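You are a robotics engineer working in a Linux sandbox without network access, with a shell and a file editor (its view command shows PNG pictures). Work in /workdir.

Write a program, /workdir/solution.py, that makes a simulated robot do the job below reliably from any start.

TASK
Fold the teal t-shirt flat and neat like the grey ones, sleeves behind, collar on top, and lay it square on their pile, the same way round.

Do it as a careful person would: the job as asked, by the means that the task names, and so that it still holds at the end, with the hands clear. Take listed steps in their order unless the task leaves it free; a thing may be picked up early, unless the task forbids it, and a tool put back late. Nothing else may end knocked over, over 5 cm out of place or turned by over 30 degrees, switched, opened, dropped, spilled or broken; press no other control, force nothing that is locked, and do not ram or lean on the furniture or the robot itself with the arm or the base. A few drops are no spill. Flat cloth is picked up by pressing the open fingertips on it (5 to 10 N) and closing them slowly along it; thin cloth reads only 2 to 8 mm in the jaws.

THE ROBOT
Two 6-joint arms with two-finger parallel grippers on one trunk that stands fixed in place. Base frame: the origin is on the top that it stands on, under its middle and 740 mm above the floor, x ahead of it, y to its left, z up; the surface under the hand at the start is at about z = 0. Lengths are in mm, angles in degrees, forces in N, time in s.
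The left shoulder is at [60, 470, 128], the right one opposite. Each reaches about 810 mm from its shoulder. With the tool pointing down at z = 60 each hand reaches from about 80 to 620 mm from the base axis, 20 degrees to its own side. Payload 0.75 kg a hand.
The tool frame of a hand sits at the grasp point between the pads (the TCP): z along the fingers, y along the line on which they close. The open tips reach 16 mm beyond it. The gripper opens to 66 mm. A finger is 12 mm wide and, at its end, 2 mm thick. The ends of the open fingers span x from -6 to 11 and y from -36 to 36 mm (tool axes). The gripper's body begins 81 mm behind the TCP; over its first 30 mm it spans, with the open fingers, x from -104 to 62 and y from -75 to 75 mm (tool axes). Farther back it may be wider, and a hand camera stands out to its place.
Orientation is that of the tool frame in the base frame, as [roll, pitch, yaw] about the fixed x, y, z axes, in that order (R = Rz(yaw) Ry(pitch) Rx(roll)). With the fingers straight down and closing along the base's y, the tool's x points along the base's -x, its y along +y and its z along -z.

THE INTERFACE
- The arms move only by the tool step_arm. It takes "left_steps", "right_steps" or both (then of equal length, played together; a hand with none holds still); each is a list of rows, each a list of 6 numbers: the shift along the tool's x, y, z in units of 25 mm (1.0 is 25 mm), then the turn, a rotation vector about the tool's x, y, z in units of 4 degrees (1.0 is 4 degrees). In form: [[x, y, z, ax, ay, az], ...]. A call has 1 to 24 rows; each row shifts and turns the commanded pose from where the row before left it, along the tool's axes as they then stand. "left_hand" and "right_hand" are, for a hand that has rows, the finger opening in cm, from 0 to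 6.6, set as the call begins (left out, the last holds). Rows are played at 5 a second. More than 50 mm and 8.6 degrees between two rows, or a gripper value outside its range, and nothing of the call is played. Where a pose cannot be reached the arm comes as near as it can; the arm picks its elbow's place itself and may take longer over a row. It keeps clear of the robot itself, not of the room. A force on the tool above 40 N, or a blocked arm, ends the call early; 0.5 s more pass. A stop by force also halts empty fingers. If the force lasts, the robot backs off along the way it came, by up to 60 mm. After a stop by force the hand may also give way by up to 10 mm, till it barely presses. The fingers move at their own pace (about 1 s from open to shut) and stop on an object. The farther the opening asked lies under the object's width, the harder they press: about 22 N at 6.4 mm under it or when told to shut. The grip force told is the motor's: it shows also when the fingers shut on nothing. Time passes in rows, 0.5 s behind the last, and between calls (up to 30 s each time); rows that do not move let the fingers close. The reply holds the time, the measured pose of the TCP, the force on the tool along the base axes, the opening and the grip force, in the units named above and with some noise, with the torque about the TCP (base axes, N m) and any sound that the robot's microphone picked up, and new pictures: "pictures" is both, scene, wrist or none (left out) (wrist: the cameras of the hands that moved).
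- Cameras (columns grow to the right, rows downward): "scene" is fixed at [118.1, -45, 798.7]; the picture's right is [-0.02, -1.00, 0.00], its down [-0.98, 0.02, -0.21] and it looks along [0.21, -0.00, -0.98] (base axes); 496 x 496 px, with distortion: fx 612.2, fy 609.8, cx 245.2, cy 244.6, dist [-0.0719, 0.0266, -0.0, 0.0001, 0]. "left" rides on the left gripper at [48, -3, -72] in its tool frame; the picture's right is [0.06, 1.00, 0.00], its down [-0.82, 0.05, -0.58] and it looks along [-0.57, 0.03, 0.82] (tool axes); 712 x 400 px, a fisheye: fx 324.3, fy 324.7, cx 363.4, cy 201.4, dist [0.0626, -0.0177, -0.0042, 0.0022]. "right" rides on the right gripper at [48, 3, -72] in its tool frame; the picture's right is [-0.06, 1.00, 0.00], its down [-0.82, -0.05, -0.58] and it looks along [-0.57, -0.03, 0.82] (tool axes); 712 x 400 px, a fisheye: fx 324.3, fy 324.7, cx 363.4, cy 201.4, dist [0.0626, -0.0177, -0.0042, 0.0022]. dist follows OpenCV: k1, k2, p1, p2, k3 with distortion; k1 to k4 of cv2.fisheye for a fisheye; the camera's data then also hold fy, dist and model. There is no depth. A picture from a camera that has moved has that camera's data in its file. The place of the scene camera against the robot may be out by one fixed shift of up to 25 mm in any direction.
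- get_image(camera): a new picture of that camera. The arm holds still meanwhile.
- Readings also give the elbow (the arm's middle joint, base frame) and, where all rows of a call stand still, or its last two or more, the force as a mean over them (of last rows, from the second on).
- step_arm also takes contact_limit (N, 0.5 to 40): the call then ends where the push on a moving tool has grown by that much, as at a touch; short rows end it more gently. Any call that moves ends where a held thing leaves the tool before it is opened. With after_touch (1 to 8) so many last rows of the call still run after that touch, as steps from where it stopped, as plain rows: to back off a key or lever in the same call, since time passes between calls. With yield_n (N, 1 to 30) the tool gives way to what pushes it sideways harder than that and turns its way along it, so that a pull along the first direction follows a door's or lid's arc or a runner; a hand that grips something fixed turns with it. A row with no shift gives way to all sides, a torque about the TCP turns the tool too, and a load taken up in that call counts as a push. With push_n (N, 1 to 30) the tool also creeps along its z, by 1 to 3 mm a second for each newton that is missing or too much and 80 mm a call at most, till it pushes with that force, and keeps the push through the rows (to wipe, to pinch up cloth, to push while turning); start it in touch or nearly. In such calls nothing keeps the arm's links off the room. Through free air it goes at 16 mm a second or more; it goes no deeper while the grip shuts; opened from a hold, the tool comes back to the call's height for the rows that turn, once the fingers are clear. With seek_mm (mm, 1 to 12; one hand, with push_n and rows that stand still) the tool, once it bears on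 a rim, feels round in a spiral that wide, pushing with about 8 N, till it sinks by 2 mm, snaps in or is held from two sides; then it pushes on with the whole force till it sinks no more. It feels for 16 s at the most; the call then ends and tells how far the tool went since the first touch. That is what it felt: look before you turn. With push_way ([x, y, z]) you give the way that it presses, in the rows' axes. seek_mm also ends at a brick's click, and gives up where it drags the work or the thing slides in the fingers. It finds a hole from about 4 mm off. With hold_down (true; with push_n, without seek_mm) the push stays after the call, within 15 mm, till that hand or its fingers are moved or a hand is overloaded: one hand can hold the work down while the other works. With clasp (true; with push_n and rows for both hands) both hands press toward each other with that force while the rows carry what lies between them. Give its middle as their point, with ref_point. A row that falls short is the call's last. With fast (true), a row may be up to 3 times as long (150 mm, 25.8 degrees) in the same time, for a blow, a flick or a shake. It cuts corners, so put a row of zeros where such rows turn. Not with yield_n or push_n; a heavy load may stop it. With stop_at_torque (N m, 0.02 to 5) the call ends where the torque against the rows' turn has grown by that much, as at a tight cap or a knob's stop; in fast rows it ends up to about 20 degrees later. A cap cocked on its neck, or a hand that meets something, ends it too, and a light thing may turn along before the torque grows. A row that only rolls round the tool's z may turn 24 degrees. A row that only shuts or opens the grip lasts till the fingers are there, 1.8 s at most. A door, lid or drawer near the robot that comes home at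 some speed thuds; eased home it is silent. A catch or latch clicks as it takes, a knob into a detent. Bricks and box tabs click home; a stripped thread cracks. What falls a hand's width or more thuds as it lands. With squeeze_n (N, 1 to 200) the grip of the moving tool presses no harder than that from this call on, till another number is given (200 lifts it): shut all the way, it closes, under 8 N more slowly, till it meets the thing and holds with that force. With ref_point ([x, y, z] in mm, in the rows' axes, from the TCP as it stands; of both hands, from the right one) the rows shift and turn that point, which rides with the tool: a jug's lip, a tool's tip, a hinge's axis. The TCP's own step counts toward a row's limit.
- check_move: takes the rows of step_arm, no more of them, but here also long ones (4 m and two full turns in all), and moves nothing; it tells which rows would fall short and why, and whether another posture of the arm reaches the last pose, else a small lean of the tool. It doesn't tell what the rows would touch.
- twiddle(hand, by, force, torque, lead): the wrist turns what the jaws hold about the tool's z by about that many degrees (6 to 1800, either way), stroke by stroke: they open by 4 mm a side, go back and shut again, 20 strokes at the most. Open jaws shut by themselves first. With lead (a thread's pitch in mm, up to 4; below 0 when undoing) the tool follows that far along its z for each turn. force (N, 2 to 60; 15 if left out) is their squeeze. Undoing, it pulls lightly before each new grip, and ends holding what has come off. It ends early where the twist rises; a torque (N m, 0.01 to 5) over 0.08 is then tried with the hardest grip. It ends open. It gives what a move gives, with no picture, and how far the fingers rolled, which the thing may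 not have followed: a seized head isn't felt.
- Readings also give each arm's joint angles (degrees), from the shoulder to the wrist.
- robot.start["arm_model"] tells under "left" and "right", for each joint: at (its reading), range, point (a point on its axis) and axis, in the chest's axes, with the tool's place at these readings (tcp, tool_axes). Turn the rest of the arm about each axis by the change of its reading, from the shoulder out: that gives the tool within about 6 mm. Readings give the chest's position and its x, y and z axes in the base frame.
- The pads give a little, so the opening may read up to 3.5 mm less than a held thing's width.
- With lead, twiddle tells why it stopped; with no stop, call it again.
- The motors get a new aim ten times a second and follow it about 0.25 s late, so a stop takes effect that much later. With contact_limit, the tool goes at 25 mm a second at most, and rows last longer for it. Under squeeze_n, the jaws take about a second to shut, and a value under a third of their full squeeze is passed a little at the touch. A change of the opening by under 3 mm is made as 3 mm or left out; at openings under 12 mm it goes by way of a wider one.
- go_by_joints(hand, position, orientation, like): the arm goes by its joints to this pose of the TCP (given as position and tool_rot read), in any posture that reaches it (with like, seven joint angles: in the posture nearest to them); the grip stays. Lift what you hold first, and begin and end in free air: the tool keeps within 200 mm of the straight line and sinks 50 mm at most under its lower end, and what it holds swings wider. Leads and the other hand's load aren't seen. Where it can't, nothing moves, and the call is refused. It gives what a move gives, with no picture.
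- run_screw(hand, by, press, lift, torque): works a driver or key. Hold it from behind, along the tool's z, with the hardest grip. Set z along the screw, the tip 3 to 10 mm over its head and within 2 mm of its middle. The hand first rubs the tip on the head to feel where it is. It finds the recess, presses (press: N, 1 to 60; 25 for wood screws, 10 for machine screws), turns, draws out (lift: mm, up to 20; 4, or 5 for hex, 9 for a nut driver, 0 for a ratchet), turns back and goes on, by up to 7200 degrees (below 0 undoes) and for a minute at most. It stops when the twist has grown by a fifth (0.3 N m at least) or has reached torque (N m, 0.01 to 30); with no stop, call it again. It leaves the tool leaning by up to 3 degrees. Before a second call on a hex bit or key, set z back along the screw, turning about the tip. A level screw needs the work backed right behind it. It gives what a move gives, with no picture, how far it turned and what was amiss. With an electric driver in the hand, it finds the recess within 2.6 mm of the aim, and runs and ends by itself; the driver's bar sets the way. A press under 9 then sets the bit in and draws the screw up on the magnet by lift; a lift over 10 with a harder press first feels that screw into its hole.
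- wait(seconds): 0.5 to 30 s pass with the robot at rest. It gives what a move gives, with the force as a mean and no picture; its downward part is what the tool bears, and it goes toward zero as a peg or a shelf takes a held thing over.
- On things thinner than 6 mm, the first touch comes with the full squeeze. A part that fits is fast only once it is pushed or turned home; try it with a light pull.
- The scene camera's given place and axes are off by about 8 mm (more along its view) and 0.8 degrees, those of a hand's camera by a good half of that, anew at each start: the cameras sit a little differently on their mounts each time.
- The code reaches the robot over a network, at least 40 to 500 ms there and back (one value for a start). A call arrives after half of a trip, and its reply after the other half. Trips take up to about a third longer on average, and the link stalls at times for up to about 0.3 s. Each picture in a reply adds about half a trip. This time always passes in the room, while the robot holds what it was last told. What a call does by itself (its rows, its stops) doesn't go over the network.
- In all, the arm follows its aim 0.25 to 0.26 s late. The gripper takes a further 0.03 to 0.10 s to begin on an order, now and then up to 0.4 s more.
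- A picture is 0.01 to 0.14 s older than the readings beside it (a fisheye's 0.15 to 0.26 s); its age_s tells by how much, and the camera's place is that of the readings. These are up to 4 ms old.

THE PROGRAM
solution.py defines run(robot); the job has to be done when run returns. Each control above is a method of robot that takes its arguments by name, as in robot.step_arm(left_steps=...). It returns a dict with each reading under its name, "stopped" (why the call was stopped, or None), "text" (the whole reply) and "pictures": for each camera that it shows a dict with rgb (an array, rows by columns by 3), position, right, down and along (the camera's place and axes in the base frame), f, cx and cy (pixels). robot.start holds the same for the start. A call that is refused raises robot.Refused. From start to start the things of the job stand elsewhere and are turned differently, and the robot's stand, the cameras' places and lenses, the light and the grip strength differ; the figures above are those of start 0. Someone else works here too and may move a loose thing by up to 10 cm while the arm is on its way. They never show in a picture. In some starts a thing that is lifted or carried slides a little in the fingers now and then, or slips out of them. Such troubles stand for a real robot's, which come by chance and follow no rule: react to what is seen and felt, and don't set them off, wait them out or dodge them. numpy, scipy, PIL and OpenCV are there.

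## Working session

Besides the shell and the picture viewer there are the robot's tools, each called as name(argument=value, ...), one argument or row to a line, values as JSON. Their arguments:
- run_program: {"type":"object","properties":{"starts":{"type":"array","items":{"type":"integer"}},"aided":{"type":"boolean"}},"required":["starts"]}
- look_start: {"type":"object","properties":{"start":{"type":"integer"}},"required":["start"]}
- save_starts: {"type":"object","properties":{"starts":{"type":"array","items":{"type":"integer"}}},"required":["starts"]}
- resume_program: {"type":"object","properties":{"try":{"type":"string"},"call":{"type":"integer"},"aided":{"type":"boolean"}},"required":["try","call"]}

Start 0 reads:
clock: 0.0
left_position: [336.4, 103.5, 205.6]
left_tool_rot: [179.2, -0.6, 179.6]
left_force: [-0.7, 0.2, -1.0]
left_moment: [-0.04, -0.03, -0.03]
left_finger_gap: 65.9
left_gripper_force: 0.1
left_joint angles: [53.0, 21.0, 0.0, 65.5, 0.0, 94.5, 52.6]
left_elbow: [158.0, 339.9, 387.0]
right_position: [304.5, -177.9, 258.7]
right_tool_rot: [-179.3, -0.6, 180.0]
right_force: [0.6, -0.3, 0.3]
right_moment: [-0.02, -0.02, 0.0]
right_finger_gap: 65.9
right_gripper_force: 0.1
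right_joint angles: [50.1, 5.3, 0.0, 77.7, 0.0, 98.0, 50.0]
right_elbow: [116.0, -403.0, 420.9]
chest position: [-0.0, 0.0, 128.2]
chest axes: [[1.0, -0.0002, 0.0], [0.0002, 1.0, 0.0], [0.0, 0.0, 1.0]]
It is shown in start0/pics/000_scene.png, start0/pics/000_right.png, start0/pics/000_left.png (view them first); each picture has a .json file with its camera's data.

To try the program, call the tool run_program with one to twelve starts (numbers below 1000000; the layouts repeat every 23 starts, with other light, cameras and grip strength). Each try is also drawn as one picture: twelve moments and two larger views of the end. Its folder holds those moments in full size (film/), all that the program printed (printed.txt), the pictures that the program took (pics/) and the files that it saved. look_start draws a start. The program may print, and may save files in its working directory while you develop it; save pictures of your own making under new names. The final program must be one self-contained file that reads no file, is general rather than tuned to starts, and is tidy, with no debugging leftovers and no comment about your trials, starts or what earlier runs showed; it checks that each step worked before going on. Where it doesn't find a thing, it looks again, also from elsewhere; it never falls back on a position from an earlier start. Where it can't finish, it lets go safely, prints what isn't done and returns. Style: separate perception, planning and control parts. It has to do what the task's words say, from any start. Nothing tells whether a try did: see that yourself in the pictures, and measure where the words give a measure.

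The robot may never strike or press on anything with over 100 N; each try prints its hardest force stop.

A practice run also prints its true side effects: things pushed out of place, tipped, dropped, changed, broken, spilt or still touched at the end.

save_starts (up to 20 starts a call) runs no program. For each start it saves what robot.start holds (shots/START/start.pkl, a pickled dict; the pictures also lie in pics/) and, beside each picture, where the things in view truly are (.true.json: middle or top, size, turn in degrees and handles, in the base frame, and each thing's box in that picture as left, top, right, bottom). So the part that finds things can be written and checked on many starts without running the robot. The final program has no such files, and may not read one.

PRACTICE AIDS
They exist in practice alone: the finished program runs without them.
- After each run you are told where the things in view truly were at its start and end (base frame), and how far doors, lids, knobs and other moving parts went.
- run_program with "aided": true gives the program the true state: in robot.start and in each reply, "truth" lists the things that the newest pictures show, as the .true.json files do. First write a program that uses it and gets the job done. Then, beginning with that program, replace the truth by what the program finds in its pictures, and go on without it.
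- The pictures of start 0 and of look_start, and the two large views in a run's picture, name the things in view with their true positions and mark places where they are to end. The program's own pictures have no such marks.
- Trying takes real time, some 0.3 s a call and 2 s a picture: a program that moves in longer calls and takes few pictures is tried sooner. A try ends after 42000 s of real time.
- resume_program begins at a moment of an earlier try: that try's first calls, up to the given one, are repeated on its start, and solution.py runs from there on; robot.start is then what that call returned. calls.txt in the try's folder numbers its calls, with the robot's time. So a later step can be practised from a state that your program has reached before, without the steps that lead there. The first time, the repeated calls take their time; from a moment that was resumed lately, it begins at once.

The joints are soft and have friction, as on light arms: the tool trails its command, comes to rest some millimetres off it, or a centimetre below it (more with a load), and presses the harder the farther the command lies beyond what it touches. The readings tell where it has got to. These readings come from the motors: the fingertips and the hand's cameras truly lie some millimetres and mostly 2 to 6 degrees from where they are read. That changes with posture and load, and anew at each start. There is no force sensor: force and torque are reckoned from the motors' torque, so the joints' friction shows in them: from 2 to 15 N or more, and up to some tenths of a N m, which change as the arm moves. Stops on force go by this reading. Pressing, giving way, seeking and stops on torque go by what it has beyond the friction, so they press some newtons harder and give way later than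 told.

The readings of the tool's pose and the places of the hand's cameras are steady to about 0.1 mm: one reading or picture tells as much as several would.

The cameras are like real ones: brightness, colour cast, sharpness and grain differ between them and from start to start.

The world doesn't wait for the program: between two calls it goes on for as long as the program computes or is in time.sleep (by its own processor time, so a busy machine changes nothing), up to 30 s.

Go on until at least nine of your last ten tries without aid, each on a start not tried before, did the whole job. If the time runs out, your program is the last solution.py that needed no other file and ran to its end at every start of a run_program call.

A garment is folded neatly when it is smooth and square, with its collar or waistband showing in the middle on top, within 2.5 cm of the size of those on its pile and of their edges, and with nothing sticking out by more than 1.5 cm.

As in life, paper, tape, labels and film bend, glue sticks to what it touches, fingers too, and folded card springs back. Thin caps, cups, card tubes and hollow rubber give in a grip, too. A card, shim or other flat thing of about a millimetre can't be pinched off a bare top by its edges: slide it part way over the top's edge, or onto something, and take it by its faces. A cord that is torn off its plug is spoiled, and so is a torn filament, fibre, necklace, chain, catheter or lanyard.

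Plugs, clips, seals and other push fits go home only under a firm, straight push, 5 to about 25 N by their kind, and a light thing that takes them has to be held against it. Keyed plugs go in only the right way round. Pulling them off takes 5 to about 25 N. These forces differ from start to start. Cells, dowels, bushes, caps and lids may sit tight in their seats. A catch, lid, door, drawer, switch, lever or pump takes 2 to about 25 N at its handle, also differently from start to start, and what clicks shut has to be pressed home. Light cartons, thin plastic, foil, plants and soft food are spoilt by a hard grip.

```bash
cd /workdir && ls -laR . | head -50 && cat start0/pics/*.json && nproc && free -g && python3 -c "import cv2, scipy, numpy; print(cv2.__version__, scipy.__version__, numpy.__version__)"
```

```text
.:
total 16
drwxr-xr-x  4 agent agent 4096 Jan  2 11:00 .
drwxr-xr-x 22 root  root  4096 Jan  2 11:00 ..
drwxr-xr-x  2 agent agent 4096 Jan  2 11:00 pics
drwxr-xr-x  3 agent agent 4096 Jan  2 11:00 start0

./pics:
total 8
drwxr-xr-x 2 agent agent 4096 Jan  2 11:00 .
drwxr-xr-x 4 agent agent 4096 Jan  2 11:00 ..

./start0:
total 12
drwxr-xr-x 3 agent agent 4096 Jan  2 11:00 .
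drwxr-xr-x 4 agent agent 4096 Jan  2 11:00 ..
drwxr-xr-x 2 agent agent 4096 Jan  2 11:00 pics

./start0/pics:
total 936
drwxr-xr-x 2 agent agent   4096 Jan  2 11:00 .
drwxr-xr-x 3 agent agent   4096 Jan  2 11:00 ..
-rw-r--r-- 1 agent agent    269 Jan  1  1970 000_left.json
-rw-r--r-- 1 agent agent 321317 Jan  1  1970 000_left.png
-rw-r--r-- 1 agent agent    275 Jan  1  1970 000_right.json
-rw-r--r-- 1 agent agent 305679 Jan  1  1970 000_right.png
-rw-r--r-- 1 agent agent    272 Jan  1  1970 000_scene.json
-rw-r--r-- 1 agent agent 306294 Jan  1  1970 000_scene.png
{"position": [290.0, 99.2, 277.2], "right": [-0.0518, 0.9985, 0.0151], "down": [0.8223, 0.034, 0.5679], "along": [0.5666, 0.0418, -0.823], "f": 324.3, "cx": 363.4, "cy": 201.4, "fy": 324.7, "dist": [0.0626, -0.0177, -0.0042, 0.0022], "model": "fisheye", "age_s": 0.218}{"position": [258.5, -173.1, 330.9], "right": [0.0604, 0.9981, -0.0125], "down": [0.8223, -0.0427, 0.5675], "along": [0.5659, -0.0444, -0.8232], "f": 324.3, "cx": 363.4, "cy": 201.4, "fy": 324.7, "dist": [0.0626, -0.0177, -0.0042, 0.0022], "model": "fisheye", "age_s": 0.227}{"position": [118.1, -45.0, 798.7], "right": [-0.0228, -0.9997, 0.0], "down": [-0.9765, 0.0223, -0.2145], "along": [0.2144, -0.0049, -0.9767], "f": 612.2, "cx": 245.2, "cy": 244.6, "fy": 609.8, "dist": [-0.0719, 0.0266, -0.0, 0.0001, 0], "model": "radial", "age_s": 0.025}2
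               total        used        free      shared  buff/cache   available
Mem:               3           0           3           0           0           3
Swap:              0           0           0
4.12.0 1.16.1 2.3.5
```

View /workdir/start0/pics/000_scene.png

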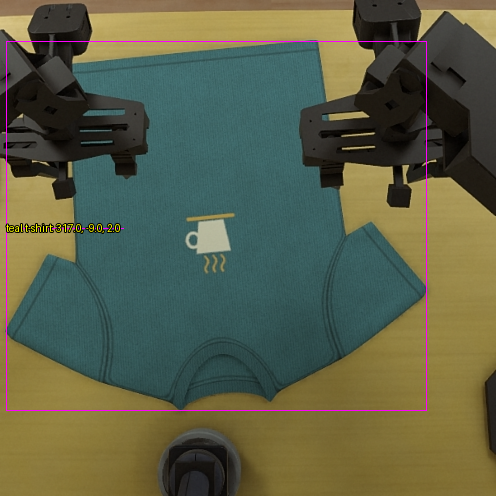

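View /workdir/start0/pics/000_right.png

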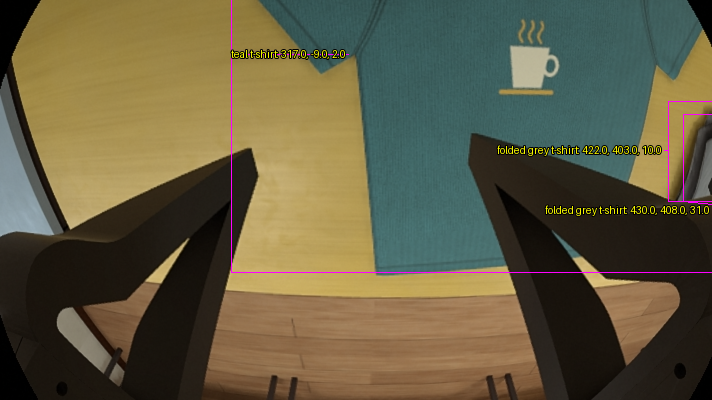

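View /workdir/start0/pics/000_left.png

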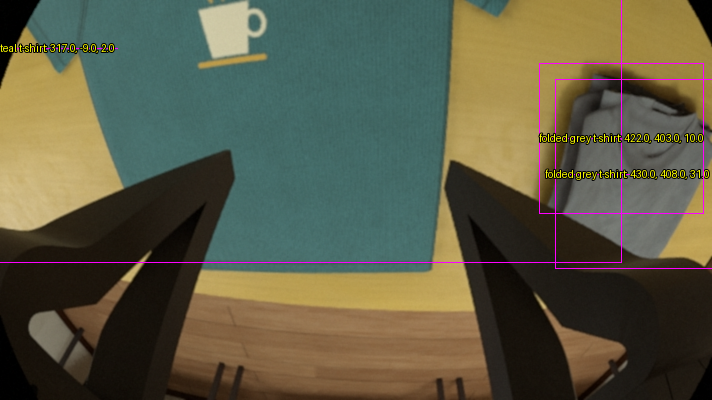

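save_starts(
  starts=[0,1,2,3,4,5,6,7,8,9,10,11,12,13,14,15,16,17,18,19],
)

```text
shots/0: start.pkl, pics/000_scene.true.json, pics/000_right.true.json, pics/000_left.true.json
shots/1: start.pkl, pics/000_scene.true.json, pics/000_right.true.json, pics/000_left.true.json
shots/2: start.pkl, pics/000_scene.true.json, pics/000_right.true.json, pics/000_left.true.json
shots/3: start.pkl, pics/000_scene.true.json, pics/000_right.true.json, pics/000_left.true.json
shots/4: start.pkl, pics/000_scene.true.json, pics/000_right.true.json, pics/000_left.true.json
shots/5: start.pkl, pics/000_scene.true.json, pics/000_right.true.json, pics/000_left.true.json
shots/6: start.pkl, pics/000_scene.true.json, pics/000_right.true.json, pics/000_left.true.json
shots/7: start.pkl, pics/000_scene.true.json, pics/000_right.true.json, pics/000_left.true.json
shots/8: start.pkl, pics/000_scene.true.json, pics/000_right.true.json, pics/000_left.true.json
shots/9: start.pkl, pics/000_scene.true.json, pics/000_right.true.json, pics/000_left.true.json
shots/10: start.pkl, pics/000_scene.true.json, pics/000_right.true.json, pics/000_left.true.json
shots/11: start.pkl, pics/000_scene.true.json, pics/000_right.true.json, pics/000_left.true.json
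shots/12: start.pkl, pics/000_scene.true.json, pics/000_right.true.json, pics/000_left.true.json
shots/13: start.pkl, pics/000_scene.true.json, pics/000_right.true.json, pics/000_left.true.json
shots/14: start.pkl, pics/000_scene.true.json, pics/000_right.true.json, pics/000_left.true.json
shots/15: start.pkl, pics/000_scene.true.json, pics/000_right.true.json, pics/000_left.true.json
shots/16: start.pkl, pics/000_scene.true.json, pics/000_right.true.json, pics/000_left.true.json
shots/17: start.pkl, pics/000_scene.true.json, pics/000_right.true.json, pics/000_left.true.json
shots/18: start.pkl, pics/000_scene.true.json, pics/000_right.true.json, pics/000_left.true.json
shots/19: start.pkl, pics/000_scene.true.json, pics/000_right.true.json, pics/000_left.true.json
```

look_start(
  start=1,
)

```text
clock: 0.0
left_position: [339.9, 93.2, 205.3]
left_tool_rot: [179.3, -0.5, 179.7]
left_force: [-0.2, -0.2, -0.5]
left_moment: [-0.01, -0.04, -0.02]
left_finger_gap: 66.1
left_gripper_force: 0.0
left_joint angles: [53.4, 23.3, 0.0, 61.8, 0.0, 95.8, 53.0]
left_elbow: [164.1, 331.0, 379.9]
right_position: [370.3, -190.2, 205.5]
right_tool_rot: [-179.4, -0.8, -179.8]
right_force: [-0.1, 0.0, -0.1]
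right_moment: [0.05, 0.01, -0.01]
right_finger_gap: 66.1
right_gripper_force: 0.0
right_joint angles: [42.0, 12.2, 0.0, 78.5, 0.0, 90.4, 41.7]
right_elbow: [150.1, -389.0, 409.0]
chest position: [-0.1, 0.1, 128.1]
chest axes: [[1.0, -0.0002, 0.0], [0.0002, 1.0, 0.0], [0.0, 0.0, 1.0]]
pictures: runs/002_start1/pics/000_scene.png, runs/002_start1/pics/000_right.png, runs/002_start1/pics/000_left.png
```

save_starts(
  starts=[20,21,22,23,24,25],
)

```text
shots/20: start.pkl, pics/000_scene.true.json, pics/000_right.true.json, pics/000_left.true.json
shots/21: start.pkl, pics/000_scene.true.json, pics/000_right.true.json, pics/000_left.true.json
shots/22: start.pkl, pics/000_scene.true.json, pics/000_right.true.json, pics/000_left.true.json
shots/23: start.pkl, pics/000_scene.true.json, pics/000_right.true.json, pics/000_left.true.json
shots/24: start.pkl, pics/000_scene.true.json, pics/000_right.true.json, pics/000_left.true.json
shots/25: start.pkl, pics/000_scene.true.json, pics/000_right.true.json, pics/000_left.true.json
```

```bash
cd /workdir && ls shots/0 shots/0/pics && cat shots/0/pics/*.true.json && python3 -c "
import pickle, numpy as np
d=pickle.load(open('shots/0/start.pkl','rb'))
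def show(d,ind=0):
    for k,v in d.items():
        if isinstance(v,dict):
            print(' '*ind+str(k)+':'); show(v,ind+2)
        elif isinstance(v,np.ndarray) and v.size>20: print(' '*ind+str(k),v.shape)
        else: print(' '*ind+str(k),repr(v))
show(d)
"
```

```text
shots/0:
pics
start.pkl

shots/0/pics:
000_left.json
000_left.png
000_left.true.json
000_right.json
000_right.png
000_right.true.json
000_scene.json
000_scene.png
000_scene.true.json
{"time_s": 0.0, "things": [{"name": "teal t-shirt", "centre": [317.0, -9.0, 2.0], "corners": [[592.0, -167.0, 2.0], [559.0, 196.0, 3.0], [166.0, 253.0, 3.0], [216.0, -294.0, 3.0]], "top_z": 8.0, "own_corners": [[592.0, -167.0, 2.0], [559.0, 196.0, 3.0], [166.0, 253.0, 3.0], [216.0, -294.0, 3.0]], "lies_open": 1.0, "neck": [94.0, -29.0, 2.0], "box": [-17, -161, 621, 262]}, {"name": "folded grey t-shirt", "centre": [430.0, 408.0, 31.0], "size": [215.0, 244.0, 21.0], "yaw": 91.0, "tilt": 0, "foot_top_z": [21.0, 41.0], "box": [555, 79, 715, 268]}, {"name": "folded grey t-shirt", "centre": [422.0, 403.0, 10.0], "size": [215.0, 244.0, 21.0], "yaw": 89.0, "tilt": 0, "foot_top_z": [-2.0, 22.0], "box": [539, 63, 703, 213]}]}{"time_s": 0.0, "things": [{"name": "teal t-shirt", "centre": [317.0, -9.0, 2.0], "corners": [[592.0, -167.0, 2.0], [559.0, 196.0, 3.0], [166.0, 253.0, 3.0], [216.0, -294.0, 3.0]], "top_z": 8.0, "own_corners": [[592.0, -167.0, 2.0], [559.0, 196.0, 3.0], [166.0, 253.0, 3.0], [216.0, -294.0, 3.0]], "lies_open": 1.0, "neck": [94.0, -29.0, 2.0], "box": [231, -162, 736, 272]}, {"name": "folded grey t-shirt", "centre": [430.0, 408.0, 31.0], "size": [215.0, 244.0, 21.0], "yaw": 91.0, "tilt": 0, "foot_top_z": [21.0, 41.0], "box": [683, 114, 749, 201]}, {"name": "folded grey t-shirt", "centre": [422.0, 403.0, 10.0],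 "size": [215.0, 244.0, 21.0], "yaw": 89.0, "tilt": 0, "foot_top_z": [-2.0, 22.0], "box": [668, 101, 749, 201]}]}{"time_s": 0.0, "things": [{"name": "teal t-shirt", "centre": [317.0, -9.0, 2.0], "corners": [[592.0, -167.0, 2.0], [559.0, 196.0, 3.0], [166.0, 253.0, 3.0], [216.0, -294.0, 3.0]], "top_z": 8.0, "own_corners": [[592.0, -167.0, 2.0], [559.0, 196.0, 3.0], [166.0, 253.0, 3.0], [216.0, -294.0, 3.0]], "lies_open": 1.0, "neck": [94.0, -29.0, 2.0], "box": [6, 41, 426, 410]}, {"name": "folded grey t-shirt", "centre": [430.0, 408.0, 31.0], "size": [215.0, 244.0, 21.0], "yaw": 91.0, "tilt": 0, "foot_top_z": [21.0, 41.0]}, {"name": "folded grey t-shirt", "centre": [422.0, 403.0, 10.0], "size": [215.0, 244.0, 21.0], "yaw": 89.0, "tilt": 0, "foot_top_z": [-2.0, 22.0]}]}stopped None
text 'clock: 0.0\nleft_position: [336.4, 103.5, 205.6]\nleft_tool_rot: [179.2, -0.6, 179.6]\nleft_force: [-0.7, 0.2, -1.0]\nleft_moment: [-0.04, -0.03, -0.03]\nleft_finger_gap: 65.9\nleft_gripper_force: 0.1\nleft_joint angles: [53.0, 21.0, 0.0, 65.5, 0.0, 94.5, 52.6]\nleft_elbow: [158.0, 339.9, 387.0]\nright_position: [304.5, -177.9, 258.7]\nright_tool_rot: [-179.3, -0.6, 180.0]\nright_force: [0.6, -0.3, 0.3]\nright_moment: [-0.02, -0.02, 0.0]\nright_finger_gap: 65.9\nright_gripper_force: 0.1\nright_joint angles: [50.1, 5.3, 0.0, 77.7, 0.0, 98.0, 50.0]\nright_elbow: [116.0, -403.0, 420.9]\nchest position: [-0.0, 0.0, 128.2]\nchest axes: [[1.0, -0.0002, 0.0], [0.0002, 1.0, 0.0], [0.0, 0.0, 1.0]]'
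clock 0.0
left_position [336.4, 103.5, 205.6]
left_tool_rot [179.2, -0.6, 179.6]
left_force [-0.7, 0.2, -1.0]
left_moment [-0.04, -0.03, -0.03]
left_finger_gap 65.9
left_gripper_force 0.1
left_joint angles [53.0, 21.0, 0.0, 65.5, 0.0, 94.5, 52.6]
left_elbow [158.0, 339.9, 387.0]
right_position [304.5, -177.9, 258.7]
right_tool_rot [-179.3, -0.6, 180.0]
right_force [0.6, -0.3, 0.3]
right_moment [-0.02, -0.02, 0.0]
right_finger_gap 65.9
right_gripper_force 0.1
right_joint angles [50.1, 5.3, 0.0, 77.7, 0.0, 98.0, 50.0]
right_elbow [116.0, -403.0, 420.9]
chest position [-0.0, 0.0, 128.2]
chest axes [[1.0, -0.0002, 0.0], [0.0002, 1.0, 0.0], [0.0, 0.0, 1.0]]
pictures:
  scene:
    position array([118.1, -45. , 798.7])
    right array([-0.0228, -0.9997,  0.    ])
    down array([-0.9765,  0.0223, -0.2145])
    along array([ 0.2144, -0.0049, -0.9767])
    f 612.2
    cx 245.2
    cy 244.6
    fy 609.8
    dist array([-0.0719,  0.0266, -0.    ,  0.0001,  0.    ])
    model 'radial'
    age_s 0.025
    rgb (496, 496, 3)
  right:
    position array([ 258.5, -173.1,  330.9])
    right array([ 0.0604,  0.9981, -0.0125])
    down array([ 0.8223, -0.0427,  0.5675])
    along array([ 0.5659, -0.0444, -0.8232])
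    f 324.3
    cx 363.4
    cy 201.4
    fy 324.7
    dist array([ 0.0626, -0.0177, -0.0042,  0.0022])
    model 'fisheye'
    age_s 0.227
    rgb (400, 712, 3)
  left:
    position array([290. ,  99.2, 277.2])
    right array([-0.0518,  0.9985,  0.0151])
    down array([0.8223, 0.034 , 0.5679])
    along array([ 0.5666,  0.0418, -0.823 ])
    f 324.3
    cx 363.4
    cy 201.4
    fy 324.7
    dist array([ 0.0626, -0.0177, -0.0042,  0.0022])
    model 'fisheye'
    age_s 0.218
    rgb (400, 712, 3)
arm_model:
  left:
    at [53.0, 20.97, 0.0, 65.53, 0.01, 94.49, 52.56]
    range [[-175.0, 175.0], [-104.0, 70.0], [0.0, 0.0], [2.0, 178.0], [-175.0, 175.0], [-105.0, 126.0], [-175.0, 175.0]]
    point [[60.0, 470.0, -48.0], [60.0, 470.0, 0.0], [60.0, 470.0, 0.0], [158.1, 339.8, 258.9], [278.2, 180.4, 271.1], [338.3, 100.7, 277.2], [337.2, 102.1, 172.4]]
    axis [[0.0, 0.0, -1.0], [0.7987, 0.6018, 0.0], [0.0, 0.0, 0.0], [0.7987, 0.6018, 0.0], [-0.6006, 0.7972, -0.061], [0.7987, 0.6017, -0.0001], [0.0105, -0.0137, 0.9999]]
    slides [False, False, False, False, False, False, False]
    tcp [336.2, 103.4, 77.4]
    tool_axes [[-0.9999, 0.0069, 0.0098], [0.007, 0.9999, 0.0137], [-0.0097, 0.0137, -0.9999]]
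  right:
    at [50.07, 5.25, 0.0, 77.67, 0.02, 98.04, 50.0]
    range [[-175.0, 175.0], [-104.0, 70.0], [0.0, 0.0], [2.0, 178.0], [-175.0, 175.0], [-105.0, 126.0], [-175.0, 175.0]]
    point [[60.0, -470.0, -48.0], [60.0, -470.0, 0.0], [60.0, -470.0, 0.0], [115.7, -403.5, 293.3], [243.1, -251.3, 318.0], [306.8, -175.2, 330.3], [305.6, -176.5, 225.6]]
    axis [[0.0, 0.0, 1.0], [-0.7668, 0.6419, 0.0], [0.0, 0.0, 0.0], [-0.7668, 0.6419, 0.0], [0.637, 0.761, 0.1232], [-0.7669, 0.6418, 0.0004], [-0.0111, -0.0126, -0.9999]]
    slides [False, False, False, False, False, False, False]
    tcp [304.6, -177.7, 130.6]
    tool_axes [[-0.9999, -0.0005, 0.0103], [-0.0006, 0.9999, -0.0126], [-0.0103, -0.0126, -0.9999]]
```

```bash
cd /workdir && mkdir -p tmp && cat > tools_m.py <<'E'
import pickle, json, glob, numpy as np, cv2
from PIL import Image
for s in range(26):
    th={}
    for c in ['scene','left','right']:
        for t in json.load(open(f'shots/{s}/pics/000_{c}.true.json'))['things']:
            th[(t['name'],tuple(t['centre']))]=t
    d=pickle.load(open(f'shots/{s}/start.pkl','rb'))
    print('START',s,'scene',d['pictures']['scene']['position'],d['pictures']['scene']['along'], d['pictures']['scene']['f'],d['arm_model']['left']['point'][1],d['arm_model']['right']['point'][1],d['left_position'],d['right_position'])
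    for k,t in th.items():
        t.pop('box',None);t.pop('own_corners',None)
        print('   ',t)
for g in range(3):
    rows=[]
    for s in range(g*8,g*8+8):
        d=pickle.load(open(f'shots/{s}/start.pkl','rb'))
        p=d['pictures']
        a=cv2.resize(p['scene']['rgb'],(250,250),interpolation=cv2.INTER_AREA)
        b=cv2.resize(p['left']['rgb'][::-1,::-1],(445,250),interpolation=cv2.INTER_AREA)
        c=cv2.resize(p['right']['rgb'][::-1,::-1],(445,250),interpolation=cv2.INTER_AREA)
        r=np.ascontiguousarray(np.hstack([b,a,c])); cv2.putText(r,str(s),(5,25),0,1,(255,0,0),2)
        rows.append(r)
    Image.fromarray(np.vstack(rows)).save(f'tmp/m{g}.png')
E
python3 tools_m.py
```

```text
START 0 scene [118.1 -45.  798.7] [ 0.2144 -0.0049 -0.9767] 612.2 [60.0, 470.0, 0.0] [60.0, -470.0, 0.0] [336.4, 103.5, 205.6] [304.5, -177.9, 258.7]
    {'name': 'teal t-shirt', 'centre': [317.0, -9.0, 2.0], 'corners': [[592.0, -167.0, 2.0], [559.0, 196.0, 3.0], [166.0, 253.0, 3.0], [216.0, -294.0, 3.0]], 'top_z': 8.0, 'lies_open': 1.0, 'neck': [94.0, -29.0, 2.0]}
    {'name': 'folded grey t-shirt', 'centre': [430.0, 408.0, 31.0], 'size': [215.0, 244.0, 21.0], 'yaw': 91.0, 'tilt': 0, 'foot_top_z': [21.0, 41.0]}
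    {'name': 'folded grey t-shirt', 'centre': [422.0, 403.0, 10.0], 'size': [215.0, 244.0, 21.0], 'yaw': 89.0, 'tilt': 0, 'foot_top_z': [-2.0, 22.0]}
START 1 scene [ 81.4  19.  777.7] [ 0.2887 -0.0625 -0.9554] 612.2 [60.0, 470.0, 0.0] [60.0, -470.0, 0.0] [339.9, 93.2, 205.3] [370.3, -190.2, 205.5]
    {'name': 'teal t-shirt', 'centre': [304.0, -76.0, 2.0], 'corners': [[572.0, 95.0, 3.0], [190.0, 204.0, 3.0], [165.0, -344.0, 3.0], [555.0, -270.0, 2.0]], 'top_z': 8.0, 'lies_open': 1.0, 'neck': [80.0, -65.0, 2.0]}
    {'name': 'folded grey t-shirt', 'centre': [430.0, 408.0, 31.0], 'size': [215.0, 244.0, 21.0], 'yaw': 91.0, 'tilt': 0, 'foot_top_z': [21.0, 41.0]}
    {'name': 'folded grey t-shirt', 'centre': [422.0, 403.0, 10.0], 'size': [215.0, 244.0, 21.0], 'yaw': 89.0, 'tilt': 0, 'foot_top_z': [-2.0, 22.0]}
START 2 scene [121.4 153.1 766.6] [ 0.2626 -0.3247 -0.9086] 612.2 [60.0, 470.0, 0.0] [60.0, -470.0, 0.0] [326.6, 132.0, 205.2] [363.2, -203.8, 205.9]
    {'name': 'teal t-shirt', 'centre': [300.0, -49.0, 2.0], 'corners': [[602.0, -146.0, 2.0], [495.0, 202.0, 3.0], [98.0, 176.0, 2.0], [260.0, -348.0, 3.0]], 'top_z': 8.0, 'lies_open': 1.0, 'neck': [86.0, -115.0, 2.0]}
    {'name': 'folded grey t-shirt', 'centre': [430.0, 408.0, 31.0], 'size': [215.0, 244.0, 21.0], 'yaw': 91.0, 'tilt': 0, 'foot_top_z': [21.0, 41.0]}
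    {'name': 'folded grey t-shirt', 'centre': [422.0, 403.0, 10.0], 'size': [215.0, 244.0, 21.0], 'yaw': 89.0, 'tilt': 0, 'foot_top_z': [-2.0, 22.0]}
START 3 scene [  68.3 -128.4  782.4] [ 0.34    0.1367 -0.9304] 612.2 [60.0, 470.0, 0.0] [60.0, -470.0, 0.0] [342.7, 81.0, 240.4] [310.4, -166.6, 265.6]
    {'name': 'teal t-shirt', 'centre': [334.0, -75.0, 2.0], 'corners': [[620.0, -213.0, 2.0], [561.0, 147.0, 3.0], [165.0, 176.0, 3.0], [253.0, -366.0, 3.0]], 'top_z': 8.0, 'lies_open': 1.0, 'neck': [113.0, -111.0, 2.0]}
    {'name': 'folded grey t-shirt', 'centre': [430.0, 408.0, 31.0], 'size': [215.0, 244.0, 21.0], 'yaw': 91.0, 'tilt': 0, 'foot_top_z': [21.0, 41.0]}
    {'name': 'folded grey t-shirt', 'centre': [422.0, 403.0, 10.0], 'size': [215.0, 244.0, 21.0], 'yaw': 89.0, 'tilt': 0, 'foot_top_z': [-2.0, 22.0]}
START 4 scene [ 77.8  -4.5 789.1] [ 0.2876 -0.0358 -0.9571] 612.2 [60.0, 470.0, 0.0] [60.0, -470.0, 0.0] [338.7, 97.6, 205.3] [315.6, -157.1, 275.2]
    {'name': 'teal t-shirt', 'centre': [327.0, -57.0, 2.0], 'corners': [[592.0, -232.0, 2.0], [581.0, 132.0, 3.0], [193.0, 213.0, 3.0], [208.0, -335.0, 3.0]], 'top_z': 9.0, 'lies_open': 1.0, 'neck': [103.0, -64.0, 2.0]}
    {'name': 'folded grey t-shirt', 'centre': [430.0, 408.0, 31.0], 'size': [215.0, 244.0, 21.0], 'yaw': 91.0, 'tilt': 0, 'foot_top_z': [21.0, 41.0]}
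    {'name': 'folded grey t-shirt', 'centre': [422.0, 403.0, 10.0], 'size': [215.0, 244.0, 21.0], 'yaw': 89.0, 'tilt': 0, 'foot_top_z': [-2.0, 22.0]}
START 5 scene [103.2 -81.6 796.5] [ 0.2501  0.0017 -0.9682] 612.2 [60.0, 470.0, 0.0] [60.0, -470.0, 0.0] [350.4, 38.4, 204.1] [300.9, -185.7, 259.7]
    {'name': 'teal t-shirt', 'centre': [343.0, -106.0, 2.0], 'corners': [[628.0, -247.0, 2.0], [572.0, 113.0, 3.0], [176.0, 145.0, 3.0], [260.0, -397.0, 3.0]], 'top_z': 8.0, 'lies_open': 1.0, 'neck': [122.0, -141.0, 2.0]}
    {'name': 'folded grey t-shirt', 'centre': [430.0, 358.0, 31.0], 'size': [215.0, 244.0, 21.0], 'yaw': 91.0, 'tilt': 0, 'foot_top_z': [21.0, 41.0]}
    {'name': 'folded grey t-shirt', 'centre': [422.0, 353.0, 10.0], 'size': [215.0, 244.0, 21.0], 'yaw': 89.0, 'tilt': 0, 'foot_top_z': [-2.0, 22.0]}
START 6 scene [116.5 -31.3 811.7] [ 0.2081 -0.0085 -0.9781] 612.2 [60.0, 470.0, 0.0] [60.0, -470.0, 0.0] [327.3, 129.8, 232.3] [352.3, -223.7, 247.4]
    {'name': 'teal t-shirt', 'centre': [291.0, -62.0, 2.0], 'corners': [[597.0, -145.0, 2.0], [473.0, 198.0, 3.0], [78.0, 153.0, 3.0], [265.0, -363.0, 3.0]], 'top_z': 8.0, 'lies_open': 1.0, 'neck': [80.0, -138.0, 2.0]}
    {'name': 'folded grey t-shirt', 'centre': [430.0, 408.0, 31.0], 'size': [215.0, 244.0, 21.0], 'yaw': 91.0, 'tilt': 0, 'foot_top_z': [21.0, 41.0]}
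    {'name': 'folded grey t-shirt', 'centre': [422.0, 403.0, 10.0], 'size': [215.0, 244.0, 21.0], 'yaw': 89.0, 'tilt': 0, 'foot_top_z': [-2.0, 22.0]}
START 7 scene [123.7   5.2 803.8] [ 0.2041 -0.013  -0.9789] 612.2 [60.0, 470.0, 0.0] [60.0, -470.0, 0.0] [328.0, 128.6, 205.6] [321.9, -143.2, 264.4]
    {'name': 'teal t-shirt', 'centre': [329.0, -67.0, 2.0], 'corners': [[609.0, -216.0, 2.0], [564.0, 146.0, 3.0], [169.0, 190.0, 3.0], [237.0, -355.0, 3.0]], 'top_z': 8.0, 'lies_open': 1.0, 'neck': [107.0, -95.0, 2.0]}
    {'name': 'folded grey t-shirt', 'centre': [430.0, 408.0, 31.0], 'size': [215.0, 244.0, 21.0], 'yaw': 91.0, 'tilt': 0, 'foot_top_z': [21.0, 41.0]}
    {'name': 'folded grey t-shirt', 'centre': [422.0, 403.0, 10.0], 'size': [215.0, 244.0, 21.0], 'yaw': 89.0, 'tilt': 0, 'foot_top_z': [-2.0, 22.0]}
START 8 scene [ 69.4 -17.9 802. ] [ 0.2987  0.0047 -0.9543] 612.2 [60.0, 470.0, 0.0] [60.0, -470.0, 0.0] [381.7, 165.9, 205.5] [366.4, -198.3, 205.6]
    {'name': 'teal t-shirt', 'centre': [293.0, -80.0, 2.0], 'corners': [[580.0, -216.0, 2.0], [519.0, 143.0, 3.0], [122.0, 170.0, 3.0], [214.0, -371.0, 3.0]], 'top_z': 8.0, 'lies_open': 1.0, 'neck': [72.0, -117.0, 2.0]}
    {'name': 'folded grey t-shirt', 'centre': [430.0, 408.0, 31.0], 'size': [215.0, 244.0, 21.0], 'yaw': 91.0, 'tilt': 0, 'foot_top_z': [21.0, 41.0]}
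    {'name': 'folded grey t-shirt', 'centre': [422.0, 403.0, 10.0], 'size': [215.0, 244.0, 21.0], 'yaw': 89.0, 'tilt': 0, 'foot_top_z': [-2.0, 22.0]}
START 9 scene [120.8   9.8 798.8] [ 0.2015  0.0582 -0.9778] 612.2 [60.0, 470.0, 0.0] [60.0, -470.0, 0.0] [325.7, 134.6, 228.1] [270.3, -101.8, 265.8]
    {'name': 'teal t-shirt', 'centre': [307.0, -28.0, 2.0], 'corners': [[571.0, -204.0, 2.0], [562.0, 161.0, 3.0], [173.0, 243.0, 3.0], [187.0, -306.0, 3.0]], 'top_z': 8.0, 'lies_open': 1.0, 'neck': [83.0, -34.0, 2.0]}
    {'name': 'folded grey t-shirt', 'centre': [430.0, 458.0, 31.0], 'size': [215.0, 244.0, 21.0], 'yaw': 91.0, 'tilt': 0, 'foot_top_z': [21.0, 41.0]}
    {'name': 'folded grey t-shirt', 'centre': [422.0, 453.0, 10.0], 'size': [215.0, 244.0, 21.0], 'yaw': 89.0, 'tilt': 0, 'foot_top_z': [-2.0, 22.0]}
START 10 scene [ 61.4 -23.3 786.4] [ 0.3194  0.0134 -0.9475] 612.2 [60.0, 470.0, 0.0] [60.0, -470.0, 0.0] [337.8, 101.0, 226.6] [264.7, -114.7, 285.7]
    {'name': 'teal t-shirt', 'centre': [296.0, -45.0, 2.0], 'corners': [[599.0, -139.0, 2.0], [488.0, 208.0, 3.0], [92.0, 178.0, 2.0], [260.0, -345.0, 3.0]], 'top_z': 8.0, 'lies_open': 1.0, 'neck': [83.0, -113.0, 2.0]}
    {'name': 'folded grey t-shirt', 'centre': [430.0, 408.0, 31.0], 'size': [215.0, 244.0, 21.0], 'yaw': 91.0, 'tilt': 0, 'foot_top_z': [21.0, 41.0]}
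    {'name': 'folded grey t-shirt', 'centre': [422.0, 403.0, 10.0], 'size': [215.0, 244.0, 21.0], 'yaw': 89.0, 'tilt': 0, 'foot_top_z': [-2.0, 22.0]}
START 11 scene [136.8  12.3 786.7] [ 0.2015 -0.0144 -0.9794] 612.2 [60.0, 470.0, 0.0] [60.0, -470.0, 0.0] [335.9, 104.1, 205.5] [379.6, -170.9, 205.9]
    {'name': 'teal t-shirt', 'centre': [319.0, -80.0, 2.0], 'corners': [[585.0, 93.0, 3.0], [202.0, 199.0, 3.0], [183.0, -350.0, 3.0], [572.0, -271.0, 2.0]], 'top_z': 8.0, 'lies_open': 1.0, 'neck': [95.0, -72.0, 2.0]}
    {'name': 'folded grey t-shirt', 'centre': [430.0, 408.0, 31.0], 'size': [215.0, 244.0, 21.0], 'yaw': 91.0, 'tilt': 0, 'foot_top_z': [21.0, 41.0]}
    {'name': 'folded grey t-shirt', 'centre': [422.0, 403.0, 10.0], 'size': [215.0, 244.0, 21.0], 'yaw': 89.0, 'tilt': 0, 'foot_top_z': [-2.0, 22.0]}
START 12 scene [ 64.  -70.4 782.8] [ 0.3091 -0.0434 -0.95  ] 612.2 [60.0, 470.0, 0.0] [60.0, -470.0, 0.0] [349.6, 44.6, 205.0] [325.1, -262.0, 251.6]
    {'name': 'teal t-shirt', 'centre': [334.0, -126.0, 2.0], 'corners': [[613.0, -277.0, 2.0], [571.0, 85.0, 3.0], [177.0, 132.0, 3.0], [240.0, -413.0, 3.0]], 'top_z': 8.0, 'lies_open': 1.0, 'neck': [111.0, -152.0, 2.0]}
    {'name': 'folded grey t-shirt', 'centre': [430.0, 358.0, 31.0], 'size': [215.0, 244.0, 21.0], 'yaw': 91.0, 'tilt': 0, 'foot_top_z': [21.0, 41.0]}
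    {'name': 'folded grey t-shirt', 'centre': [422.0, 353.0, 10.0], 'size': [215.0, 244.0, 21.0], 'yaw': 89.0, 'tilt': 0, 'foot_top_z': [-2.0, 22.0]}
START 13 scene [  82.7 -111.7  785.8] [ 0.3057  0.0617 -0.9501] 612.2 [60.0, 470.0, 0.0] [60.0, -470.0, 0.0] [339.4, 94.5, 205.7] [361.8, -206.6, 205.6]
    {'name': 'teal t-shirt', 'centre': [319.0, -33.0, 2.0], 'corners': [[577.0, -217.0, 2.0], [580.0, 147.0, 3.0], [194.0, 242.0, 3.0], [190.0, -306.0, 3.0]], 'top_z': 8.0, 'lies_open': 1.0, 'neck': [95.0, -31.0, 2.0]}
    {'name': 'folded grey t-shirt', 'centre': [430.0, 408.0, 31.0], 'size': [215.0, 244.0, 21.0], 'yaw': 91.0, 'tilt': 0, 'foot_top_z': [21.0, 41.0]}
    {'name': 'folded grey t-shirt', 'centre': [422.0, 403.0, 10.0], 'size': [215.0, 244.0, 21.0], 'yaw': 89.0, 'tilt': 0, 'foot_top_z': [-2.0, 22.0]}
START 14 scene [  1.1 -68.4 766.6] [ 0.4283 -0.017  -0.9035] 612.2 [60.0, 470.0, 0.0] [60.0, -470.0, 0.0] [340.3, 89.0, 204.9] [335.7, -248.5, 259.4]
    {'name': 'teal t-shirt', 'centre': [342.0, -54.0, 2.0], 'corners': [[622.0, -204.0, 2.0], [578.0, 158.0, 3.0], [183.0, 203.0, 2.0], [249.0, -342.0, 3.0]], 'top_z': 8.0, 'lies_open': 1.0, 'neck': [120.0, -81.0, 2.0]}
    {'name': 'folded grey t-shirt', 'centre': [430.0, 358.0, 31.0], 'size': [215.0, 244.0, 21.0], 'yaw': 91.0, 'tilt': 0, 'foot_top_z': [21.0, 41.0]}
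    {'name': 'folded grey t-shirt', 'centre': [422.0, 353.0, 10.0], 'size': [215.0, 244.0, 21.0], 'yaw': 89.0, 'tilt': 0, 'foot_top_z': [-2.0, 22.0]}
START 15 scene [167.4 -93.7 800.5] [ 0.1407  0.2032 -0.969 ] 612.2 [60.0, 470.0, 0.0] [60.0, -470.0, 0.0] [331.6, 118.9, 205.3] [307.9, -170.9, 241.1]
    {'name': 'teal t-shirt', 'centre': [295.0, -73.0, 2.0], 'corners': [[590.0, -190.0, 2.0], [506.0, 164.0, 3.0], [108.0, 164.0, 3.0], [235.0, -369.0, 3.0]], 'top_z': 8.0, 'lies_open': 1.0, 'neck': [77.0, -125.0, 2.0]}
    {'name': 'folded grey t-shirt', 'centre': [430.0, 408.0, 31.0], 'size': [215.0, 244.0, 21.0], 'yaw': 91.0, 'tilt': 0, 'foot_top_z': [21.0, 41.0]}
    {'name': 'folded grey t-shirt', 'centre': [422.0, 403.0, 10.0], 'size': [215.0, 244.0, 21.0], 'yaw': 89.0, 'tilt': 0, 'foot_top_z': [-2.0, 22.0]}
START 16 scene [ 86.5 104.1 793. ] [ 0.2933 -0.0755 -0.953 ] 612.2 [60.0, 470.0, 0.0] [60.0, -470.0, 0.0] [296.6, 192.1, 257.4] [330.3, -122.0, 205.7]
    {'name': 'teal t-shirt', 'centre': [336.0, -10.0, 2.0], 'corners': [[602.0, -184.0, 2.0], [589.0, 180.0, 3.0], [200.0, 260.0, 3.0], [218.0, -289.0, 3.0]], 'top_z': 8.0, 'lies_open': 1.0, 'neck': [112.0, -18.0, 2.0]}
    {'name': 'folded grey t-shirt', 'centre': [430.0, 458.0, 31.0], 'size': [215.0, 244.0, 21.0], 'yaw': 91.0, 'tilt': 0, 'foot_top_z': [21.0, 41.0]}
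    {'name': 'folded grey t-shirt', 'centre': [422.0, 453.0, 10.0], 'size': [215.0, 244.0, 21.0], 'yaw': 89.0, 'tilt': 0, 'foot_top_z': [-2.0, 22.0]}
START 17 scene [ 88.3 -13.4 790.7] [ 0.2694  0.0732 -0.9602] 612.2 [60.0, 470.0, 0.0] [60.0, -470.0, 0.0] [302.8, 182.5, 291.5] [340.3, -91.4, 204.6]
    {'name': 'teal t-shirt', 'centre': [304.0, -27.0, 2.0], 'corners': [[571.0, 144.0, 3.0], [189.0, 253.0, 3.0], [165.0, -295.0, 3.0], [555.0, -220.0, 2.0]], 'top_z': 8.0, 'lies_open': 1.0, 'neck': [80.0, -17.0, 2.0]}
    {'name': 'folded grey t-shirt', 'centre': [430.0, 458.0, 31.0], 'size': [215.0, 244.0, 21.0], 'yaw': 91.0, 'tilt': 0, 'foot_top_z': [21.0, 41.0]}
    {'name': 'folded grey t-shirt', 'centre': [422.0, 453.0, 10.0], 'size': [215.0, 244.0, 21.0], 'yaw': 89.0, 'tilt': 0, 'foot_top_z': [-2.0, 22.0]}
START 18 scene [  74.1 -109.8  785.3] [ 0.3205  0.0807 -0.9438] 612.2 [60.0, 470.0, 0.0] [60.0, -470.0, 0.0] [337.1, 99.8, 205.2] [307.9, -172.2, 257.7]
    {'name': 'teal t-shirt', 'centre': [316.0, -45.0, 2.0], 'corners': [[591.0, -203.0, 2.0], [558.0, 160.0, 3.0], [165.0, 217.0, 3.0], [215.0, -330.0, 3.0]], 'top_z': 8.0, 'lies_open': 1.0, 'neck': [93.0, -65.0, 2.0]}
    {'name': 'folded grey t-shirt', 'centre': [430.0, 408.0, 31.0], 'size': [215.0, 244.0, 21.0], 'yaw': 91.0, 'tilt': 0, 'foot_top_z': [21.0, 41.0]}
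    {'name': 'folded grey t-shirt', 'centre': [422.0, 403.0, 10.0], 'size': [215.0, 244.0, 21.0], 'yaw': 89.0, 'tilt': 0, 'foot_top_z': [-2.0, 22.0]}
START 19 scene [155.4  61.4 801.5] [ 0.131   0.1111 -0.9851] 612.2 [60.0, 470.0, 0.0] [60.0, -470.0, 0.0] [347.9, 230.3, 236.0] [276.8, -79.0, 258.4]
    {'name': 'teal t-shirt', 'centre': [287.0, 52.0, 2.0], 'corners': [[572.0, -88.0, 2.0], [515.0, 273.0, 3.0], [119.0, 302.0, 3.0], [205.0, -239.0, 3.0]], 'top_z': 8.0, 'lies_open': 1.0, 'neck': [66.0, 16.0, 2.0]}
    {'name': 'folded grey t-shirt', 'centre': [430.0, 508.0, 31.0], 'size': [215.0, 244.0, 21.0], 'yaw': 91.0, 'tilt': 0, 'foot_top_z': [21.0, 41.0]}
    {'name': 'folded grey t-shirt', 'centre': [422.0, 503.0, 10.0], 'size': [215.0, 244.0, 21.0], 'yaw': 89.0, 'tilt': 0, 'foot_top_z': [-2.0, 22.0]}
START 20 scene [  21.6 -208.5  760.4] [ 0.3616  0.304  -0.8814] 612.2 [60.0, 470.0, 0.0] [60.0, -470.0, 0.0] [327.3, 128.7, 205.5] [309.1, -170.6, 283.7]
    {'name': 'teal t-shirt', 'centre': [310.0, -43.0, 2.0], 'corners': [[591.0, -191.0, 2.0], [544.0, 171.0, 3.0], [149.0, 213.0, 3.0], [220.0, -332.0, 3.0]], 'top_z': 8.0, 'lies_open': 1.0, 'neck': [88.0, -72.0, 2.0]}
    {'name': 'folded grey t-shirt', 'centre': [380.0, 408.0, 31.0], 'size': [215.0, 244.0, 21.0], 'yaw': 91.0, 'tilt': 0, 'foot_top_z': [21.0, 41.0]}
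    {'name': 'folded grey t-shirt', 'centre': [372.0, 403.0, 10.0], 'size': [215.0, 244.0, 21.0], 'yaw': 89.0, 'tilt': 0, 'foot_top_z': [-2.0, 22.0]}
START 21 scene [ 85.4   1.9 790.3] [ 0.2727 -0.0455 -0.961 ] 612.2 [60.0, 470.0, 0.0] [60.0, -470.0, 0.0] [338.4, 98.1, 250.6] [302.2, -181.5, 252.6]
    {'name': 'teal t-shirt', 'centre': [294.0, -77.0, 2.0], 'corners': [[601.0, -155.0, 2.0], [471.0, 186.0, 3.0], [77.0, 134.0, 3.0], [273.0, -379.0, 3.0]], 'top_z': 8.0, 'lies_open': 1.0, 'neck': [84.0, -157.0, 2.0]}
    {'name': 'folded grey t-shirt', 'centre': [430.0, 408.0, 31.0], 'size': [215.0, 244.0, 21.0], 'yaw': 91.0, 'tilt': 0, 'foot_top_z': [21.0, 41.0]}
    {'name': 'folded grey t-shirt', 'centre': [422.0, 403.0, 10.0], 'size': [215.0, 244.0, 21.0], 'yaw': 89.0, 'tilt': 0, 'foot_top_z': [-2.0, 22.0]}
START 22 scene [ 40.2  76.  779.3] [ 0.3455  0.0559 -0.9368] 612.2 [60.0, 470.0, 0.0] [60.0, -470.0, 0.0] [317.4, 272.5, 285.9] [349.0, -48.0, 203.8]
    {'name': 'teal t-shirt', 'centre': [294.0, 77.0, 2.0], 'corners': [[582.0, -57.0, 2.0], [518.0, 302.0, 3.0], [121.0, 325.0, 3.0], [217.0, -215.0, 3.0]], 'top_z': 8.0, 'lies_open': 1.0, 'neck': [74.0, 38.0, 2.0]}
    {'name': 'folded grey t-shirt', 'centre': [430.0, 508.0, 31.0], 'size': [215.0, 244.0, 21.0], 'yaw': 91.0, 'tilt': 0, 'foot_top_z': [21.0, 41.0]}
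    {'name': 'folded grey t-shirt', 'centre': [422.0, 503.0, 10.0], 'size': [215.0, 244.0, 21.0], 'yaw': 89.0, 'tilt': 0, 'foot_top_z': [-2.0, 22.0]}
START 23 scene [116.5 -78.3 796.5] [ 0.2338  0.0475 -0.9711] 612.2 [60.0, 470.0, 0.0] [60.0, -470.0, 0.0] [340.1, 90.7, 233.4] [317.7, -152.3, 205.9]
    {'name': 'teal t-shirt', 'centre': [317.0, -9.0, 2.0], 'corners': [[592.0, -167.0, 2.0], [559.0, 196.0, 3.0], [166.0, 253.0, 3.0], [216.0, -294.0, 3.0]], 'top_z': 8.0, 'lies_open': 1.0, 'neck': [94.0, -29.0, 2.0]}
    {'name': 'folded grey t-shirt', 'centre': [430.0, 408.0, 31.0], 'size': [215.0, 244.0, 21.0], 'yaw': 91.0, 'tilt': 0, 'foot_top_z': [21.0, 41.0]}
    {'name': 'folded grey t-shirt', 'centre': [422.0, 403.0, 10.0], 'size': [215.0, 244.0, 21.0], 'yaw': 89.0, 'tilt': 0, 'foot_top_z': [-2.0, 22.0]}
START 24 scene [ 58.4  82.  773. ] [ 0.3396 -0.1514 -0.9283] 612.2 [60.0, 470.0, 0.0] [60.0, -470.0, 0.0] [341.9, 84.5, 205.7] [316.0, -156.2, 267.3]
    {'name': 'teal t-shirt', 'centre': [304.0, -76.0, 2.0], 'corners': [[572.0, 95.0, 3.0], [190.0, 204.0, 3.0], [165.0, -344.0, 3.0], [555.0, -270.0, 2.0]], 'top_z': 8.0, 'lies_open': 1.0, 'neck': [80.0, -65.0, 2.0]}
    {'name': 'folded grey t-shirt', 'centre': [430.0, 408.0, 31.0], 'size': [215.0, 244.0, 21.0], 'yaw': 91.0, 'tilt': 0, 'foot_top_z': [21.0, 41.0]}
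    {'name': 'folded grey t-shirt', 'centre': [422.0, 403.0, 10.0], 'size': [215.0, 244.0, 21.0], 'yaw': 89.0, 'tilt': 0, 'foot_top_z': [-2.0, 22.0]}
START 25 scene [ 77.2 141.4 771.9] [ 0.3277 -0.2422 -0.9132] 612.2 [60.0, 470.0, 0.0] [60.0, -470.0, 0.0] [329.9, 122.5, 204.9] [324.3, -137.2, 261.0]
    {'name': 'teal t-shirt', 'centre': [300.0, -49.0, 2.0], 'corners': [[602.0, -146.0, 2.0], [495.0, 202.0, 3.0], [98.0, 176.0, 2.0], [260.0, -348.0, 3.0]], 'top_z': 8.0, 'lies_open': 1.0, 'neck': [86.0, -115.0, 2.0]}
    {'name': 'folded grey t-shirt', 'centre': [430.0, 408.0, 31.0], 'size': [215.0, 244.0, 21.0], 'yaw': 91.0, 'tilt': 0, 'foot_top_z': [21.0, 41.0]}
    {'name': 'folded grey t-shirt', 'centre': [422.0, 403.0, 10.0], 'size': [215.0, 244.0, 21.0], 'yaw': 89.0, 'tilt': 0, 'foot_top_z': [-2.0, 22.0]}
```

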